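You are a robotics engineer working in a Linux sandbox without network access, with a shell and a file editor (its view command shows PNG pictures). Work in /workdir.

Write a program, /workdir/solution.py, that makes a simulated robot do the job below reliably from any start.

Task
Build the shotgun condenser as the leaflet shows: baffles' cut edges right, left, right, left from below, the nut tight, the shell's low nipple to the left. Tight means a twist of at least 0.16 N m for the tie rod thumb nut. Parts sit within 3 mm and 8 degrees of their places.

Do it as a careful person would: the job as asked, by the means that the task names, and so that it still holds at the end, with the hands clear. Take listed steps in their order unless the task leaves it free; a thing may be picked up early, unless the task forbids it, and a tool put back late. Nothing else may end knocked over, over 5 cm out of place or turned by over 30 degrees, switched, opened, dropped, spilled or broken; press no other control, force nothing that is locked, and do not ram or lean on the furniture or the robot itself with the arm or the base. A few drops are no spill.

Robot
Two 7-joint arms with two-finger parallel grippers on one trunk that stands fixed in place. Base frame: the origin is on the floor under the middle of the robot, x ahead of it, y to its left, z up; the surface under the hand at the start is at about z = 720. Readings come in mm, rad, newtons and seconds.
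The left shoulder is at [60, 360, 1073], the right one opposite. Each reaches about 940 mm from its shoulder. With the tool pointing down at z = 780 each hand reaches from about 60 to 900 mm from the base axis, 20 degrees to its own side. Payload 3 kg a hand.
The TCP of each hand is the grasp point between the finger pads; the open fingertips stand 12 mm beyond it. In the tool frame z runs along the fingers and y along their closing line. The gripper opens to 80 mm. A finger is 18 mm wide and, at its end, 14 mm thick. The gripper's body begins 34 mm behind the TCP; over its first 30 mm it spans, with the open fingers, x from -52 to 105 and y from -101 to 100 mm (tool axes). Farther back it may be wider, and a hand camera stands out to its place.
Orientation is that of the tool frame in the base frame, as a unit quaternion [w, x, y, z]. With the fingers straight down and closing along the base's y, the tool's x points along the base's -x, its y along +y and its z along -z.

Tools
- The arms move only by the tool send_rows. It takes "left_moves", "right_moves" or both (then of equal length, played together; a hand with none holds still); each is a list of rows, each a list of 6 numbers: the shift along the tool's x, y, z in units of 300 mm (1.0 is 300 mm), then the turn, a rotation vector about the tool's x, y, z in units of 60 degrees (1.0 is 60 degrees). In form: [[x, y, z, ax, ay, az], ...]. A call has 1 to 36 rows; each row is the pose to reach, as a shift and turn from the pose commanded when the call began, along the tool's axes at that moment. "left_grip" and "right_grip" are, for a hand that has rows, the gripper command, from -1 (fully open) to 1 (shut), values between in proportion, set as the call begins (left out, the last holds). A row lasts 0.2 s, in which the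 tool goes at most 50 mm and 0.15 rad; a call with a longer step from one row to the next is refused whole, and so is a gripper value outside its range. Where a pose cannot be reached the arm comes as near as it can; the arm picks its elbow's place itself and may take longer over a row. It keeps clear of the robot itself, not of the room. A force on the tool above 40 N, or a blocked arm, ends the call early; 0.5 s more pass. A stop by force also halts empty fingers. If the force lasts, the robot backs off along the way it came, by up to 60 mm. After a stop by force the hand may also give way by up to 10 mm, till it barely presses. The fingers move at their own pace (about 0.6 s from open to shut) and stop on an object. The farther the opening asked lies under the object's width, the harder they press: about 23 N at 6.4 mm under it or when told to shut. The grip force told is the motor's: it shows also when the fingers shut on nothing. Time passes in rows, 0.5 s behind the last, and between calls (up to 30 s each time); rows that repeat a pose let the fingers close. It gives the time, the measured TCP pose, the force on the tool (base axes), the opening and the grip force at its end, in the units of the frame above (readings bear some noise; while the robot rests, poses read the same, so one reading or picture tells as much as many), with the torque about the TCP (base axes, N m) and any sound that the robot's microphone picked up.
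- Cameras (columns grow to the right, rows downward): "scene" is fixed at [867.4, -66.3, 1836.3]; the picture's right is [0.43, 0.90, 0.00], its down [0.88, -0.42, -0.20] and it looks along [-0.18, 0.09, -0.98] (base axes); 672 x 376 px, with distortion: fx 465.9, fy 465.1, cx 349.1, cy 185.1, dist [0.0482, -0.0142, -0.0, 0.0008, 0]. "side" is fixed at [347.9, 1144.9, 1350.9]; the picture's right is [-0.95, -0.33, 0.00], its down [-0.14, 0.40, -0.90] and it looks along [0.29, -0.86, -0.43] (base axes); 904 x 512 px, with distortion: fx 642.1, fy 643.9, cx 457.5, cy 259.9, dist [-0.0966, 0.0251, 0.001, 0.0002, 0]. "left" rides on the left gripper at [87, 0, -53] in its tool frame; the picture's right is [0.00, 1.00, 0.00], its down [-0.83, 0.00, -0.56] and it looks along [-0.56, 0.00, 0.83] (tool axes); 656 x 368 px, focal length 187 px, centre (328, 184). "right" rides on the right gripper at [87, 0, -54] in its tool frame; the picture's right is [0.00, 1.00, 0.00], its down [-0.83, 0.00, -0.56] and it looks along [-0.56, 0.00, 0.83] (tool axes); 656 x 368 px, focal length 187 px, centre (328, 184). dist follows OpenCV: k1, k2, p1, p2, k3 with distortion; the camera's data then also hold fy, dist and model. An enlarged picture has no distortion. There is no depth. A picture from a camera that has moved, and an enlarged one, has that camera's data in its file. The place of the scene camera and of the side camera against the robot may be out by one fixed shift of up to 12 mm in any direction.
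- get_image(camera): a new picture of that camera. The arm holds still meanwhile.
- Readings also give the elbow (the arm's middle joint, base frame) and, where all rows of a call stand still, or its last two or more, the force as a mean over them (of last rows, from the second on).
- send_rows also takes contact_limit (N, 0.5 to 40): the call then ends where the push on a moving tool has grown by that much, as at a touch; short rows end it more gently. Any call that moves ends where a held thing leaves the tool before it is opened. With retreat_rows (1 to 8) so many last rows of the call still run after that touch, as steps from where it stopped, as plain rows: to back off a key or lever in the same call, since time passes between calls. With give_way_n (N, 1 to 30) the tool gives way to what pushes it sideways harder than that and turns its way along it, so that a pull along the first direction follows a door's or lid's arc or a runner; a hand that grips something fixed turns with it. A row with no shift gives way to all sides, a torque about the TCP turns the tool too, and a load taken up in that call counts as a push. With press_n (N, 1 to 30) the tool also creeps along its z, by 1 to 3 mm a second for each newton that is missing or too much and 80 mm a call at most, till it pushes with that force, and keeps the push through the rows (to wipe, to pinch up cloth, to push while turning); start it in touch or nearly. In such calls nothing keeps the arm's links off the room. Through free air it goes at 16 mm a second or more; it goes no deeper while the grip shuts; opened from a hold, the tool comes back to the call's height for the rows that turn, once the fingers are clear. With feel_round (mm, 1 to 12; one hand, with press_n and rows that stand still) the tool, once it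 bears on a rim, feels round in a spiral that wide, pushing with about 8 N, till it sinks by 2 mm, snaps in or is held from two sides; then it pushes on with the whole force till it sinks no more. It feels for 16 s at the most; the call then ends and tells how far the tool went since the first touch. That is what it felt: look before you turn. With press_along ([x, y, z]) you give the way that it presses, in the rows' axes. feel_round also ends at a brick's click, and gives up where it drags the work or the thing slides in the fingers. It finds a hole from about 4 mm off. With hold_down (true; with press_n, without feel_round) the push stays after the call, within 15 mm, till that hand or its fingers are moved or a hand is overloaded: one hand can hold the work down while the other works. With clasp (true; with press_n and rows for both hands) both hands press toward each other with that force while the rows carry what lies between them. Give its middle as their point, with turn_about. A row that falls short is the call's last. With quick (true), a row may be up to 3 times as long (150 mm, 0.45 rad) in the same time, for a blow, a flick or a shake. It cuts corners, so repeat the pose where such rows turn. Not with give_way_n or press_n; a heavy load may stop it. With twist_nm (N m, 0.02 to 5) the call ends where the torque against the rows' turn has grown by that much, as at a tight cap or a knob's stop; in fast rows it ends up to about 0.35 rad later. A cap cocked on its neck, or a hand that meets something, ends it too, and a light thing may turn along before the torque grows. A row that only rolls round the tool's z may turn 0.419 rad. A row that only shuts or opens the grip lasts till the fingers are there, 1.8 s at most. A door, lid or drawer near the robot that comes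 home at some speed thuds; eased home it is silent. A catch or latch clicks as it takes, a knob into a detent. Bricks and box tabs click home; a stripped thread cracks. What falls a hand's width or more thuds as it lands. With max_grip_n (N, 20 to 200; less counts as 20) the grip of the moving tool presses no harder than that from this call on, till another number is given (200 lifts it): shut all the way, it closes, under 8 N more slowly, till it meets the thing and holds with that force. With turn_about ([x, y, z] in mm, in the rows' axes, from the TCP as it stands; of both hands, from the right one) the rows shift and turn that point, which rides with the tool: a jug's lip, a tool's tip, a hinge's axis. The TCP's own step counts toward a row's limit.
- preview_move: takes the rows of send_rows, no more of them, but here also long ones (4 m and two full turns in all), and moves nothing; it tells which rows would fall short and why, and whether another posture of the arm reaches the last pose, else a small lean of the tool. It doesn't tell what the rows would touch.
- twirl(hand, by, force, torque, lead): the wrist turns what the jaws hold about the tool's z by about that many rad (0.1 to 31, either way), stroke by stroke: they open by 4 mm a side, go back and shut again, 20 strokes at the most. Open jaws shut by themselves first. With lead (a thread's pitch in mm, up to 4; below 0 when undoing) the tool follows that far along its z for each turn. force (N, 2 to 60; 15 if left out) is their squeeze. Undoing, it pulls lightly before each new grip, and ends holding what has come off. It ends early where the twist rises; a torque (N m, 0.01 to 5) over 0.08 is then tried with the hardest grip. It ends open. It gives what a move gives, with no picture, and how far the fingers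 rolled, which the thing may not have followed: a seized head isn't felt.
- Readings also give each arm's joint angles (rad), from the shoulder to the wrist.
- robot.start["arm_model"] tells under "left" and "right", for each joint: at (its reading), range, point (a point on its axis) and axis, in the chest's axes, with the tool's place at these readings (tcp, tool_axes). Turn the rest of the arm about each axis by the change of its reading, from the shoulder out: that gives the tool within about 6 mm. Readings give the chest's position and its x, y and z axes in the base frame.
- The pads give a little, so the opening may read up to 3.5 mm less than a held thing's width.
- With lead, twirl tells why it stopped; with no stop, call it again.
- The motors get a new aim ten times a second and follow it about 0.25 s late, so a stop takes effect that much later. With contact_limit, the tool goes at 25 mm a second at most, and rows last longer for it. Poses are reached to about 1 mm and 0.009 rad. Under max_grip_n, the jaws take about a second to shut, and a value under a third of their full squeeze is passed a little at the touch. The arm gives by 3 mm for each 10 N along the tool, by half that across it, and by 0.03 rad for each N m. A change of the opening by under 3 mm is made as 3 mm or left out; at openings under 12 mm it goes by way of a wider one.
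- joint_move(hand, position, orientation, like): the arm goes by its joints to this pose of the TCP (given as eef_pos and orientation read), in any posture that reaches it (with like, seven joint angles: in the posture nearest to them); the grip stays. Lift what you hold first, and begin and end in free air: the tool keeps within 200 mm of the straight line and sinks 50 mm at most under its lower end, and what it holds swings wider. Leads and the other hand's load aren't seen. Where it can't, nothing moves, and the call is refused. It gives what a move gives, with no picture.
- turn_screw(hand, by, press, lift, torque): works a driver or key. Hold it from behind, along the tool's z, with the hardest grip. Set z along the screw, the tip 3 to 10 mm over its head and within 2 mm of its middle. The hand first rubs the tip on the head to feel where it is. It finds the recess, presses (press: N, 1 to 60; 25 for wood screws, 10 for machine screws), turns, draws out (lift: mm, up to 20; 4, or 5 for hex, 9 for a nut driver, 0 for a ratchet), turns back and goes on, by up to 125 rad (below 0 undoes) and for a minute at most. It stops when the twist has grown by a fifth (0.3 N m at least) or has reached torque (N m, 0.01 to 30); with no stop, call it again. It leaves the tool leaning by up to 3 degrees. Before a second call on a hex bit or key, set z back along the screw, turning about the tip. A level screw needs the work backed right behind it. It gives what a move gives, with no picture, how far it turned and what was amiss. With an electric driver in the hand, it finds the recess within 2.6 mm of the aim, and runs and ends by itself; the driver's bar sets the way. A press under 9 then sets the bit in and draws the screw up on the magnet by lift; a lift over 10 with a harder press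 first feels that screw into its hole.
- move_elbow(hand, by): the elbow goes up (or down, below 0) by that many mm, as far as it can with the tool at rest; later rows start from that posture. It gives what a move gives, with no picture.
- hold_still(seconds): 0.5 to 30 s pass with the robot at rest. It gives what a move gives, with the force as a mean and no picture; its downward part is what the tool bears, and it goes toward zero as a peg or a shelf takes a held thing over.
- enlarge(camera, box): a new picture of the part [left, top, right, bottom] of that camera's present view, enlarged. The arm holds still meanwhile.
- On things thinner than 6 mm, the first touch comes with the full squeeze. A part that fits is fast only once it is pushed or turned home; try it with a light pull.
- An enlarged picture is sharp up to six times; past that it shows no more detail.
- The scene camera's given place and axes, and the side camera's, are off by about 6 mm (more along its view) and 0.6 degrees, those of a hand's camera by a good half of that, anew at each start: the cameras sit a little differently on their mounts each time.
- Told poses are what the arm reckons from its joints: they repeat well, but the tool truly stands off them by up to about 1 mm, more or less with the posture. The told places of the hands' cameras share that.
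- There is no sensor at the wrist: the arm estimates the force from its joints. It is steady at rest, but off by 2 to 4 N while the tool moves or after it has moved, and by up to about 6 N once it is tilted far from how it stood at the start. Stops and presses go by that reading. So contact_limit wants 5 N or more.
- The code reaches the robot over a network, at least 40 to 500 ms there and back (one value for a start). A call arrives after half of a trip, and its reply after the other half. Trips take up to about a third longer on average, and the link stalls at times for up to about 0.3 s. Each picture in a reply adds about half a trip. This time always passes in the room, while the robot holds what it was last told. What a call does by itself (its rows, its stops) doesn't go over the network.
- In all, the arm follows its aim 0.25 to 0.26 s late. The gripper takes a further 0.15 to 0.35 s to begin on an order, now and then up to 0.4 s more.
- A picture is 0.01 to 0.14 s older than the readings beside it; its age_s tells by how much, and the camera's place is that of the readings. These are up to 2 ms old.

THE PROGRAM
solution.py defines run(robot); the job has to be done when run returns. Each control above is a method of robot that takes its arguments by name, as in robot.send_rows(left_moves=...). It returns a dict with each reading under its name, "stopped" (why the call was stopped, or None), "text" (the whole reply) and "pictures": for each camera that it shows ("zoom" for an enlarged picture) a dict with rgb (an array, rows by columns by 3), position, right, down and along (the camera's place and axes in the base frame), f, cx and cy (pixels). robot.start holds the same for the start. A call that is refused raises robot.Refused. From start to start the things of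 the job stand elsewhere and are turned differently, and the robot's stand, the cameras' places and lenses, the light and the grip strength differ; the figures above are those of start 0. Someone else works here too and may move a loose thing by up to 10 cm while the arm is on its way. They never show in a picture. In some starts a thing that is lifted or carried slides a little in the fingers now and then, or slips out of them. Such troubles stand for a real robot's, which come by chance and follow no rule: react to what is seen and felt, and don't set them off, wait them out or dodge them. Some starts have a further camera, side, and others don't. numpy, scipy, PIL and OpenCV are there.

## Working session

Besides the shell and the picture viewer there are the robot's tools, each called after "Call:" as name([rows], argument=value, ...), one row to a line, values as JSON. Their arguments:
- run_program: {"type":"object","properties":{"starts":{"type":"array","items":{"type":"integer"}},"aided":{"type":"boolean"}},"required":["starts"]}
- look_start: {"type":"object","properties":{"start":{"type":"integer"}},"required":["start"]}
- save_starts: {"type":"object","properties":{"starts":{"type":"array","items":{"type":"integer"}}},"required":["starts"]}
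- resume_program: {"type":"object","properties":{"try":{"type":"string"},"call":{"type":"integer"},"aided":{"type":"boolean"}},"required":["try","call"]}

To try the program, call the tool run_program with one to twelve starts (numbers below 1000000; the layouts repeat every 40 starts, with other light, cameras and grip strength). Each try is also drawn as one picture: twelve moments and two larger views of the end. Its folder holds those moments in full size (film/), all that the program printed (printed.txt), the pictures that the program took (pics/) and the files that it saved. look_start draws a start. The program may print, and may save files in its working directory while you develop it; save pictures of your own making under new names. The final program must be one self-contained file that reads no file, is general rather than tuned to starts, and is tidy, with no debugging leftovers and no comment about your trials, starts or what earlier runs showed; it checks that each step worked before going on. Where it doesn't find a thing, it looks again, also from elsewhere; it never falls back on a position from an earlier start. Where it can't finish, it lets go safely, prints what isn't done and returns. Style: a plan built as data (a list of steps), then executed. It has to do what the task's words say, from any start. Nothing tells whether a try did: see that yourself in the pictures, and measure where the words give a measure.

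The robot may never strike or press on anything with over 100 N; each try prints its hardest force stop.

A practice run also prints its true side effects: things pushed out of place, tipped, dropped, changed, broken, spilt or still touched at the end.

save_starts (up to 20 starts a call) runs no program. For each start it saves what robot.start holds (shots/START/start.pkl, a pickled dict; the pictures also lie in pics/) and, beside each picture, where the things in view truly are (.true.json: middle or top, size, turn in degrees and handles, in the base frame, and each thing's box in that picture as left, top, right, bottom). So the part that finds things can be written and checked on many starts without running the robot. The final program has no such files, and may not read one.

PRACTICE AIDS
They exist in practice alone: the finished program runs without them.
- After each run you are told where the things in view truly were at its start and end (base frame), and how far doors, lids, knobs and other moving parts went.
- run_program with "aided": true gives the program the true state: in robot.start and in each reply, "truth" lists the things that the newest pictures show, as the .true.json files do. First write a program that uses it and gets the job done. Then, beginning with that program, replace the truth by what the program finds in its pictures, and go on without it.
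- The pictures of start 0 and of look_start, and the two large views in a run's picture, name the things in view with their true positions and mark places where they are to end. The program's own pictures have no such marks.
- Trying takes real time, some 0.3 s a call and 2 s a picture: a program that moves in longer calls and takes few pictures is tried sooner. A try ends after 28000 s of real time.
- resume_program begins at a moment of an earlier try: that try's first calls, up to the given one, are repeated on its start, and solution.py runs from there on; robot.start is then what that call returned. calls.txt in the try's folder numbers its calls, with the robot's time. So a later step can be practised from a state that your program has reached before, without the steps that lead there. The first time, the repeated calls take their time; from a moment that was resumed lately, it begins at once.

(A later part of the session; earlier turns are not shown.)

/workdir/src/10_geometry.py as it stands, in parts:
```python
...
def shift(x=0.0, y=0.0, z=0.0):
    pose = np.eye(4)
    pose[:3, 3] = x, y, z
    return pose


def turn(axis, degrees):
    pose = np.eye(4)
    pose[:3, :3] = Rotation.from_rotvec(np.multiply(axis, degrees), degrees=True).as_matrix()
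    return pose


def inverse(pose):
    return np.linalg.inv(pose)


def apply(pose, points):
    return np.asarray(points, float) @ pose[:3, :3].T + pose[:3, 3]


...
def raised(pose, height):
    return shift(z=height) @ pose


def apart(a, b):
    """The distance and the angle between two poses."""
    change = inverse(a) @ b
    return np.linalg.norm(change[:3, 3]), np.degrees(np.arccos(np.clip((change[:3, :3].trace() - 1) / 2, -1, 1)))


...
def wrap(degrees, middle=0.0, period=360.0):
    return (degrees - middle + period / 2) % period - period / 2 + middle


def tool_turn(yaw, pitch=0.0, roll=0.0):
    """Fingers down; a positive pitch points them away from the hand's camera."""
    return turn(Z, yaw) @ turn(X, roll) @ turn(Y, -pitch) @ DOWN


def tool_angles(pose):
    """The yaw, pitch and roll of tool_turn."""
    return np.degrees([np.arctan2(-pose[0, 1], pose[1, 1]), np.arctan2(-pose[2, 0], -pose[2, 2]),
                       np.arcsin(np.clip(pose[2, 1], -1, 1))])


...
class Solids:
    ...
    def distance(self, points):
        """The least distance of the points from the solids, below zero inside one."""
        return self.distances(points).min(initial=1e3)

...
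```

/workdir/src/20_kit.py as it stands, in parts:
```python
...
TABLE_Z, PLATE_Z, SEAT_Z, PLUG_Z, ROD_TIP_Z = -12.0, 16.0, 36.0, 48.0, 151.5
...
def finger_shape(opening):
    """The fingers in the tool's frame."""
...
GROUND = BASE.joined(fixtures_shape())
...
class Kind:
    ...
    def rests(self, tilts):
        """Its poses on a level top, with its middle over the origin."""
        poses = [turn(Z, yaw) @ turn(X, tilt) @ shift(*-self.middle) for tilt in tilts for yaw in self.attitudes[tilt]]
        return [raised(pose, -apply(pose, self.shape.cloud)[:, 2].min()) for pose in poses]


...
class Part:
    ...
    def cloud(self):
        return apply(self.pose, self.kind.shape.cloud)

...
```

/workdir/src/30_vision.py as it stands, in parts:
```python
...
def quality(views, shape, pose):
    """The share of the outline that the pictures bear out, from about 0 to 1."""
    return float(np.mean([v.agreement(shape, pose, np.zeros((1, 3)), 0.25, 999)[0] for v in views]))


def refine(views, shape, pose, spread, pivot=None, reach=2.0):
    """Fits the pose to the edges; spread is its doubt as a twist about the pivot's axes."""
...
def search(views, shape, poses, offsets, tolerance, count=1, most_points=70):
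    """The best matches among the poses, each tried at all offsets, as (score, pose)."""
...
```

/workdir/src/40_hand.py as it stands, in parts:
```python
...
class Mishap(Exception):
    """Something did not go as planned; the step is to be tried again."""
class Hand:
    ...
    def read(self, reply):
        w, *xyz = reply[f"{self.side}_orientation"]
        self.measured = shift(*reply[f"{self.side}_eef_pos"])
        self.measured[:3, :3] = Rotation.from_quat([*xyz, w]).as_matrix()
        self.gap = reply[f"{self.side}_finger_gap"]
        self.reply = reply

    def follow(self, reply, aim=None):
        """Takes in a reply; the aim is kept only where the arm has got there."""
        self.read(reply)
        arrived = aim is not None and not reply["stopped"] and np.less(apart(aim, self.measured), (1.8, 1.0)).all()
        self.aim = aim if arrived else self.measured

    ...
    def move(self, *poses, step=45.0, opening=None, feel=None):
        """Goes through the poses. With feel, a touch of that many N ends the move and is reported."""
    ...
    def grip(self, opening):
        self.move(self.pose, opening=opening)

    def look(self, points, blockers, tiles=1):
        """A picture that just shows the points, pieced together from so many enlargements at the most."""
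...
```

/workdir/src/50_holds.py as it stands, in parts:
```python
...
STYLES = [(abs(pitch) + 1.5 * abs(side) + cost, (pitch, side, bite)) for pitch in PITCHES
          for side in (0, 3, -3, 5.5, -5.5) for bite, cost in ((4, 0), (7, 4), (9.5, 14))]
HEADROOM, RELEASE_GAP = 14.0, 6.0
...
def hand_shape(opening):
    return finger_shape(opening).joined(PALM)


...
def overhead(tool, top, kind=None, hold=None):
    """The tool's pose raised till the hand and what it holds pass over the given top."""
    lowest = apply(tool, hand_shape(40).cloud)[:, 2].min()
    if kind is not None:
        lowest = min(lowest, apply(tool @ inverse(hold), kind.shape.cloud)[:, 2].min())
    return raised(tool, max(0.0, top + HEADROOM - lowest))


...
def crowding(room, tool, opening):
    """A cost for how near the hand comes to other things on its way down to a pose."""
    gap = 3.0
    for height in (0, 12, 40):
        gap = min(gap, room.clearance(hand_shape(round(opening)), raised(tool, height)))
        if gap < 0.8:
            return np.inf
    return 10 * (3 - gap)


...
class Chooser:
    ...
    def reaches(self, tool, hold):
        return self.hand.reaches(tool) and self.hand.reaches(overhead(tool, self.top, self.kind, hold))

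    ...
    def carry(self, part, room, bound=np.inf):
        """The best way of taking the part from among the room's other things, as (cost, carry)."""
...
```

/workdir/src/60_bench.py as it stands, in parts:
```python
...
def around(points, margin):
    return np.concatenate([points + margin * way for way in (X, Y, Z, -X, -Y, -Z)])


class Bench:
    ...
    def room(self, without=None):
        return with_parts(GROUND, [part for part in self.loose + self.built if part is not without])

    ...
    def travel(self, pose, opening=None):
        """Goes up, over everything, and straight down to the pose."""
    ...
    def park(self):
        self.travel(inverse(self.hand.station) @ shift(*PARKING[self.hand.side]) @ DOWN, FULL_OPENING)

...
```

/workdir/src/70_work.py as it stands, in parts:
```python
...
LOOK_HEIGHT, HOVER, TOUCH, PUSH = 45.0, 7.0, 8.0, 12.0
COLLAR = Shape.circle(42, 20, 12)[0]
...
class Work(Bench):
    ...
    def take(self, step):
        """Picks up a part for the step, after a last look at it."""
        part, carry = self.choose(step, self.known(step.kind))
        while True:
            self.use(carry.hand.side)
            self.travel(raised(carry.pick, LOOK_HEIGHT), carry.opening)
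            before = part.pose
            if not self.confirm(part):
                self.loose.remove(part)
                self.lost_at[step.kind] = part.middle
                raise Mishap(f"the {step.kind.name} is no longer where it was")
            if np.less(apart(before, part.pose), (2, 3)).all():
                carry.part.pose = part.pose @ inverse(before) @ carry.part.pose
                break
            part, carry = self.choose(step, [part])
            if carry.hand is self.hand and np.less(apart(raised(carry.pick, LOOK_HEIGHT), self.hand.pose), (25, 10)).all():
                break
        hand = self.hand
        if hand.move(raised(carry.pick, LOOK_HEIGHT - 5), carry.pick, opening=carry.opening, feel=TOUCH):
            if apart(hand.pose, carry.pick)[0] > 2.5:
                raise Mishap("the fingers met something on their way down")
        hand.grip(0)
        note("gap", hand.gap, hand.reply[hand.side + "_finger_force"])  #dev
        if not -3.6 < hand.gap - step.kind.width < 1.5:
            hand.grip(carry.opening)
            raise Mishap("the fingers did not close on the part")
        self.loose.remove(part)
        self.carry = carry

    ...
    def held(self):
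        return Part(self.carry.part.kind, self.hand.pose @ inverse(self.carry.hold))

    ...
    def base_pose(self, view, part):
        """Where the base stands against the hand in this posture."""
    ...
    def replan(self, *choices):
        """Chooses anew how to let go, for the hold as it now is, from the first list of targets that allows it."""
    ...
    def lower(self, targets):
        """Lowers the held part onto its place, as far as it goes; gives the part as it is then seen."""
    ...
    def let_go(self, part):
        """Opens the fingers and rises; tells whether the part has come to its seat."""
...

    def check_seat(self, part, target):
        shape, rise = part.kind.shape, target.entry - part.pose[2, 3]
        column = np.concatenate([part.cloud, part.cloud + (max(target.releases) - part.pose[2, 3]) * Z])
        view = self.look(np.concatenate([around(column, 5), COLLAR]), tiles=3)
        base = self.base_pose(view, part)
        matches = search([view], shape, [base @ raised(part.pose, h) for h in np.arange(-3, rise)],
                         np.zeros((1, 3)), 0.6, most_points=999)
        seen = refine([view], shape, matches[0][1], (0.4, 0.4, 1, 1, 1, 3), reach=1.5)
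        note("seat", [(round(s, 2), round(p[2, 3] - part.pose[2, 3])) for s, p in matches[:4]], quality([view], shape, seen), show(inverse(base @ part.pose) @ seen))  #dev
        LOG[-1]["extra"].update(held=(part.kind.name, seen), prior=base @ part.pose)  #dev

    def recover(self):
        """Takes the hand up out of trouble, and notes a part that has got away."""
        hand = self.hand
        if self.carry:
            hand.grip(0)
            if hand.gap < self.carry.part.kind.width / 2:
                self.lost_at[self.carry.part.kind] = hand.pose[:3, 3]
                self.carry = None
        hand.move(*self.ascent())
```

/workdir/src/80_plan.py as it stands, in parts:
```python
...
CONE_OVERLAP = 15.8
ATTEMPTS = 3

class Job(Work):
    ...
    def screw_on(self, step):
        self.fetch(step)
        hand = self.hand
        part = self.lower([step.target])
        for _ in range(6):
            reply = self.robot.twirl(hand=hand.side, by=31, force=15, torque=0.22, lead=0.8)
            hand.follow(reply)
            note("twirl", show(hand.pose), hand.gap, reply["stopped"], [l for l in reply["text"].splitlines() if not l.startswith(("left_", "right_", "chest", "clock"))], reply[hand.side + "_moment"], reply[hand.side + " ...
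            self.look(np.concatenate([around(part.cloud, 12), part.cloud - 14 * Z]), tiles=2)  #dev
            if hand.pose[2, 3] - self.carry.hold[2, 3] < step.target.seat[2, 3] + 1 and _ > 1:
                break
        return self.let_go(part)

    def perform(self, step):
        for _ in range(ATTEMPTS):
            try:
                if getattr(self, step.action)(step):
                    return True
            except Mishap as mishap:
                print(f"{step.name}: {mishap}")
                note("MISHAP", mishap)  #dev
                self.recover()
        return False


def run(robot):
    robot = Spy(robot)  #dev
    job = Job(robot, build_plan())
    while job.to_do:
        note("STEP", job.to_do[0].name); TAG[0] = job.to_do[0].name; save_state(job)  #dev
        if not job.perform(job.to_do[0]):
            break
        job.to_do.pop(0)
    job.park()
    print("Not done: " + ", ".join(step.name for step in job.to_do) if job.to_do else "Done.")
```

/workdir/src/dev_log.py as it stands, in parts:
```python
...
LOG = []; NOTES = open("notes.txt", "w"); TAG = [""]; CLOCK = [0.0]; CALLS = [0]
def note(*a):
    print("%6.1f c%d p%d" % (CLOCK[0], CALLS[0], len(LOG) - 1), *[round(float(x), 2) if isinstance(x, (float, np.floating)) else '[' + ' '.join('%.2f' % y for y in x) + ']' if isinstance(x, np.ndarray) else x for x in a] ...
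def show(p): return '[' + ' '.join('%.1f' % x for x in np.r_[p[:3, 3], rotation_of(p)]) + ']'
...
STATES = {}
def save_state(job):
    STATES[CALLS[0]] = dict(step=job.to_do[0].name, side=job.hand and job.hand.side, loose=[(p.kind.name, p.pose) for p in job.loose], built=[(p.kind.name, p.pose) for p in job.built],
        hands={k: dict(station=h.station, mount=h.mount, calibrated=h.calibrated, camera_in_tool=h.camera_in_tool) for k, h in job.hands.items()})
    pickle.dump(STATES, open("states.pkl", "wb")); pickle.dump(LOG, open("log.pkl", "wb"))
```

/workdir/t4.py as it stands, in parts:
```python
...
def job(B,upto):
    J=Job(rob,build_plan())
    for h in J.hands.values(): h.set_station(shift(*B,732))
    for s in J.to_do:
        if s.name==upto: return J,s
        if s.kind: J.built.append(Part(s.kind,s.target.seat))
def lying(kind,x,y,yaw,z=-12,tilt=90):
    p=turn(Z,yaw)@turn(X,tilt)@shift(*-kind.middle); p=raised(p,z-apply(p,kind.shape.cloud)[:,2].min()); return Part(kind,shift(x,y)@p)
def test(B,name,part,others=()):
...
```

```bash
cd /workdir && python3 - <<'E'
def sub(path, old, new, count=1):
    t=open(path).read(); assert old in t, (path, old[:60]); open(path,'w').write(t.replace(old,new,count))
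k='src/20_kit.py'
sub(k,'turn(Z, yaw) @ turn(X, tilt) @ shift(*-self.middle)','turn(Z, yaw) @ turn(Y, tilt) @ shift(*-self.middle)')
sub('t4.py','turn(Z,yaw)@turn(X,tilt)','turn(Z,yaw-90)@turn(Y,tilt)')
o='src/50_holds.py'
sub(o,'''((4, 0), (7, 4), (9.5, 14))]''','''((4, 0), (7, 4), (9.5, 14))] + [(40, (0, 0, 11.9))]''')
sub(o,'''    gap = 3.0
    for height''','''    gap = 3.0
    if room.solids.distance(apply(tool, hand_shape(round(opening)).cloud[::7])) < 0.8:
        return np.inf
    for height''')
w='src/70_work.py'
sub(w,'''        if hand.move(raised(carry.pick, LOOK_HEIGHT - 5), carry.pick, opening=carry.opening, feel=TOUCH):
            if apart(hand.pose, carry.pick)[0] > 2.5:
                raise Mishap("the fingers met something on their way down")
        hand.grip(0)
''','''        flat = step.kind.height < 4 and GROUND.solids.distance(apply(carry.pick, finger_shape(0).cloud)) < 2
        heights = (LOOK_HEIGHT - 5, 4, 3, 2, 1, 0, -1, -2, -3, -4) if flat else (LOOK_HEIGHT - 5, 4, 0)
        if hand.move(*[raised(carry.pick, h) for h in heights], opening=carry.opening, feel=TOUCH):
            if apart(hand.pose, carry.pick)[0] > 3:
                raise Mishap("the fingers met something on their way down")
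        hand.grip(0)
        carry.hold = shift(z=(hand.pose - carry.pick)[2, 3] * flat) @ carry.hold
''')
t=open(w).read(); a=t.index('    def check_seat'); b=t.index('    def recover')
t=t[:a]+'''    def seen_on_rod(self, part, target):
        """Where on its way down to its seat the part is seen, as (evidence, pose)."""
        shape, seat_z = part.kind.shape, part.pose[2, 3]
        column = np.concatenate([part.cloud, part.cloud + (max(target.releases) - seat_z) * Z])
        view = self.look(np.concatenate([around(column, 5), COLLAR]), tiles=3)
        base = self.base_pose(view, part)
        poses = [base @ raised(part.pose, h) for h in np.arange(-3, target.entry - seat_z)]
        best = search([view], shape, poses, np.zeros((1, 3)), 0.6, most_points=999)[0][1]
        fits = [refine([view], shape, pose, (0.4, 0.4, 1.5, 1.5, 1.5, 3), reach=1.5) for pose in (base @ part.pose, best)]
        scores = [quality([view], shape, fit) for fit in fits]
        note("seat", *[f"{s:.2f}{show(inverse(base @ part.pose) @ f)}" for s, f in zip(scores, fits)])  #dev
        k = int(scores[1] > scores[0] + 0.15)
        LOG[-1]["extra"].update(held=(part.kind.name, fits[k]), prior=base @ part.pose)  #dev
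        return scores[k], inverse(base) @ fits[k]

    def check_seat(self, part, target):
        """Looks, from more sides if need be, whether the part has come to its seat."""
        above = self.overhead(shift(z=ROD_TIP_Z) @ tool_turn(90 * round(tool_angles(self.hand.pose)[0] / 90)))
        others = [turn(Z, swing) @ above for swing in (90, -90, 180, 0)]
        for pose in [None] + [pose for pose in others if self.hand.reaches(pose)][:2]:
            if pose is not None:
                self.travel(pose)
            score, seen = self.seen_on_rod(part, target)
            if score > 0.45 and np.less(apart(seen, part.pose), (2.2, 5)).all():
                return
        note("SEAT FAILED")  #dev

    def set_aside(self):
        """Lets go of what is held, on a free place of the mat."""
        stands = self.stands(self.held.kind)
        try:
            self.replan(stands)
            self.let_go(self.lower(stands))
        except Mishap:
            self.recover()
        if self.carry:
            spot = shift(*(stands[0].seat[:3, 3] - self.held.middle) * (1, 1, 0)) @ self.hand.pose
            lowest = min(self.held.cloud[:, 2].min(), apply(spot, hand_shape(40).cloud)[:, 2].min())
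            self.travel(raised(spot, 15 - lowest))
            self.hand.move(raised(spot, -lowest - 3), step=3, feel=TOUCH)
            self.hand.grip(self.held.kind.width + 2 * RELEASE_GAP)
            self.carry = None

'''+t[b:]
open(w,'w').write(t)
p='src/80_plan.py'
t=open(p).read(); a=t.index('        for _ in range(6):\n            reply = self.robot.twirl'); b=t.index('    def perform')
t=t[:a]+'''        for _ in range(5):
            reply = self.robot.twirl(hand=hand.side, by=31, force=15, torque=0.25, lead=0.8)
            hand.follow(reply)
            note("twirl", show(hand.pose), hand.gap, [l for l in reply["text"].splitlines() if not l.startswith(("left_", "right_", "chest", "clock"))])  #dev
            if reply["stopped"]:
                break
        nut_test(self)  #dev
        return self.let_go(part)

'''+t[b:]
t=t.replace('''    job.park()
''','''    if job.carry:
        job.set_aside()
    job.park()
''').replace('ATTEMPTS = 3','ATTEMPTS = 5')
open(p,'w').write(t)
open('src/dev_log.py','a').write('''
def nut_test(job):
    h = job.hand; out = []
    def steps(name, angles):
        y0 = tool_angles(h.measured)[0]; rec = []
        for a in angles:
            r = job.robot.send_rows(**{h.side + "_moves": [[0, 0, 0, 0, 0, a / 60]]}); h.follow(r)
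            rec.append("%.0f:%.2f" % (wrap(y0 - tool_angles(h.measured)[0]), r[h.side + "_moment"][2]))
            extra = [l for l in r["text"].splitlines() if not l.startswith(("left_", "right_", "chest", "clock"))]
            if extra: rec.append(str(extra))
        note("NUT", name, h.gap, h.reply[h.side + "_finger_force"], " ".join(rec))
    steps("open+", [1.5] * 3)
    h.grip(0)
    steps("shut+", [0] + [1] * 6 + [2] * 4 + [5] * 3)
    h.grip(34); steps("open-", [-1.5] * 3); h.grip(0)
    steps("shut-", [0] + [-1] * 6 + [-2] * 4 + [-5] * 3 + [-15] * 2)
    r = job.robot.send_rows(**{h.side + "_moves": [[0, 0, 0, 0, 0, k * 1.5 / 60] for k in range(1, 37)]}, twist_nm=0.25); y0 = tool_angles(h.measured)[0]; h.follow(r)
    note("NUT twist_nm", wrap(y0 - tool_angles(h.measured)[0]), r[h.side + "_moment"], r["stopped"])
''')
sub('src/dev_log.py','''def save_state(job):
''','''T0 = time.time()
def save_state(job):
    note("wall", time.time() - T0, "cpu", time.process_time())
''')
E
python3 t4.py 2>&1 | cut -c1-210; python3 build.py
```

```text
(635, -45) shell [238.0, -224.0, 15.0] right pick [-178.0, -45.0, -0.0] hold 45 [-3.0, 0.0, 98.0] drop [45.0, 45.0, 0.0] [-125.0, 120.0, -2.0] False 2.0
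(685, -95) shell [232.0, -225.0, 15.0] right pick [18.0, 20.0, 0.0] hold 70 [-4.0, 0.0, 96.0] drop [-15.0, -70.0, -0.0] [-125.0, -120.0, -2.0] False 3.8
(585, -95) shell [231.0, -302.0, 15.0] right pick [175.0, -45.0, -0.0] hold 45 [-3.0, 0.0, 98.0] drop [45.0, 45.0, 0.0] [-125.0, 120.0, -2.0] False 1.7
(735, -95) shell [235.0, -250.0, 15.0] right pick [-180.0, -45.0, -0.0] hold 45 [-3.0, 0.0, 98.0] drop [15.0, 45.0, 0.0] [-125.0, -120.0, -2.0] False 1.4
(785, 5) shell [235.0, -250.0, 15.0] no hold on a shell is to be had 0.0
(635, -45) spacer 5 [25.0, 436.0, -5.0] left pick [90.0, -45.0, -0.0] hold 45 [-11.0, 0.0, 13.0] drop [-0.0, 45.0, 0.0] [-0.0, -0.0, 146.0] True 1.6
(635, -45) spacer 5 [-71.0, 429.0, -5.0] left pick [90.0, -45.0, -0.0] hold 45 [-11.0, 0.0, 13.0] drop [-0.0, 45.0, 0.0] [-0.0, -0.0, 146.0] True 1.5
(735, 55) spacer 5 [75.0, 429.0, -5.0] left pick [-90.0, 20.0, 0.0] hold 70 [-9.0, 0.0, 13.0] drop [180.0, -70.0, -0.0] [0.0, 0.0, 140.0] True 1.4
(735, -95) spacer 5 [-6.0, 441.0, -5.0] left pick [90.0, -45.0, -0.0] hold 45 [-11.0, 0.0, 13.0] drop [-0.0, 45.0, 0.0] [-0.0, -0.0, 146.0] True 1.5
(785, 5) spacer 5 [75.0, 429.0, -5.0] no hold on a spacer is to be had 3.8
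(635, -45) tube 2 [-100.0, 200.0, 6.0] left pick [-90.0, -45.0, -0.0] hold 45 [-11.0, 0.0, 100.0] drop [-30.0, 45.0, 0.0] [-125.0, 120.0, -2.0] False 16.2
(635, -45) tube 2 [-100.0, 200.0, 6.0] right pick [-180.0, -45.0, -0.0] hold 45 [-11.0, 0.0, 100.0] drop [90.0, 45.0, 0.0] [11.0, -11.0, 34.0] True 8.5
(785, 5) tube 2 [-100.0, 200.0, 6.0] left pick [-90.0, -45.0, -0.0] hold 45 [-11.0, 0.0, 100.0] drop [-30.0, 45.0, 0.0] [-125.0, 0.0, -2.0] False 13.3
(785, 5) tube 2 [-100.0, 200.0, 6.0] right pick [-180.0, -45.0, -0.0] hold 45 [-11.0, 0.0, 100.0] drop [90.0, 45.0, 0.0] [11.0, -11.0, 34.0] True 5.6
(735, -95) cone [153.0, -308.0, 29.0] right pick [-0.0, 10.0, -0.0] hold 26 [-7.0, 0.0, 61.0] drop [15.0, 26.0, 0.0] [0.0, 0.0, 121.0] True 0.8
(735, -95) cone [-50.0, -308.0, 22.0] no hold on a cone is to be had 0.0
(635, -45) baffle 2, cut edge left [-50.0, 100.0, 1.0] no hold on a baffle is to be had 20.6
(635, -45) tube sheet [-100.0, -100.0, 3.0] right pick [30.0, -0.0, 0.0] hold 0 [0.0, 0.0, 14.0] drop [-0.0, -0.0, 0.0] [0.0, 0.0, 130.0] True 8.4
(635, -45) thumb nut [-100.0, -100.0, 12.0] no hold on a thumb nut is to be had 4.4
(635, -45) thumb nut [-100.0, -100.0, 8.0] no hold on a thumb nut is to be had 0.0
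1523 lines
```

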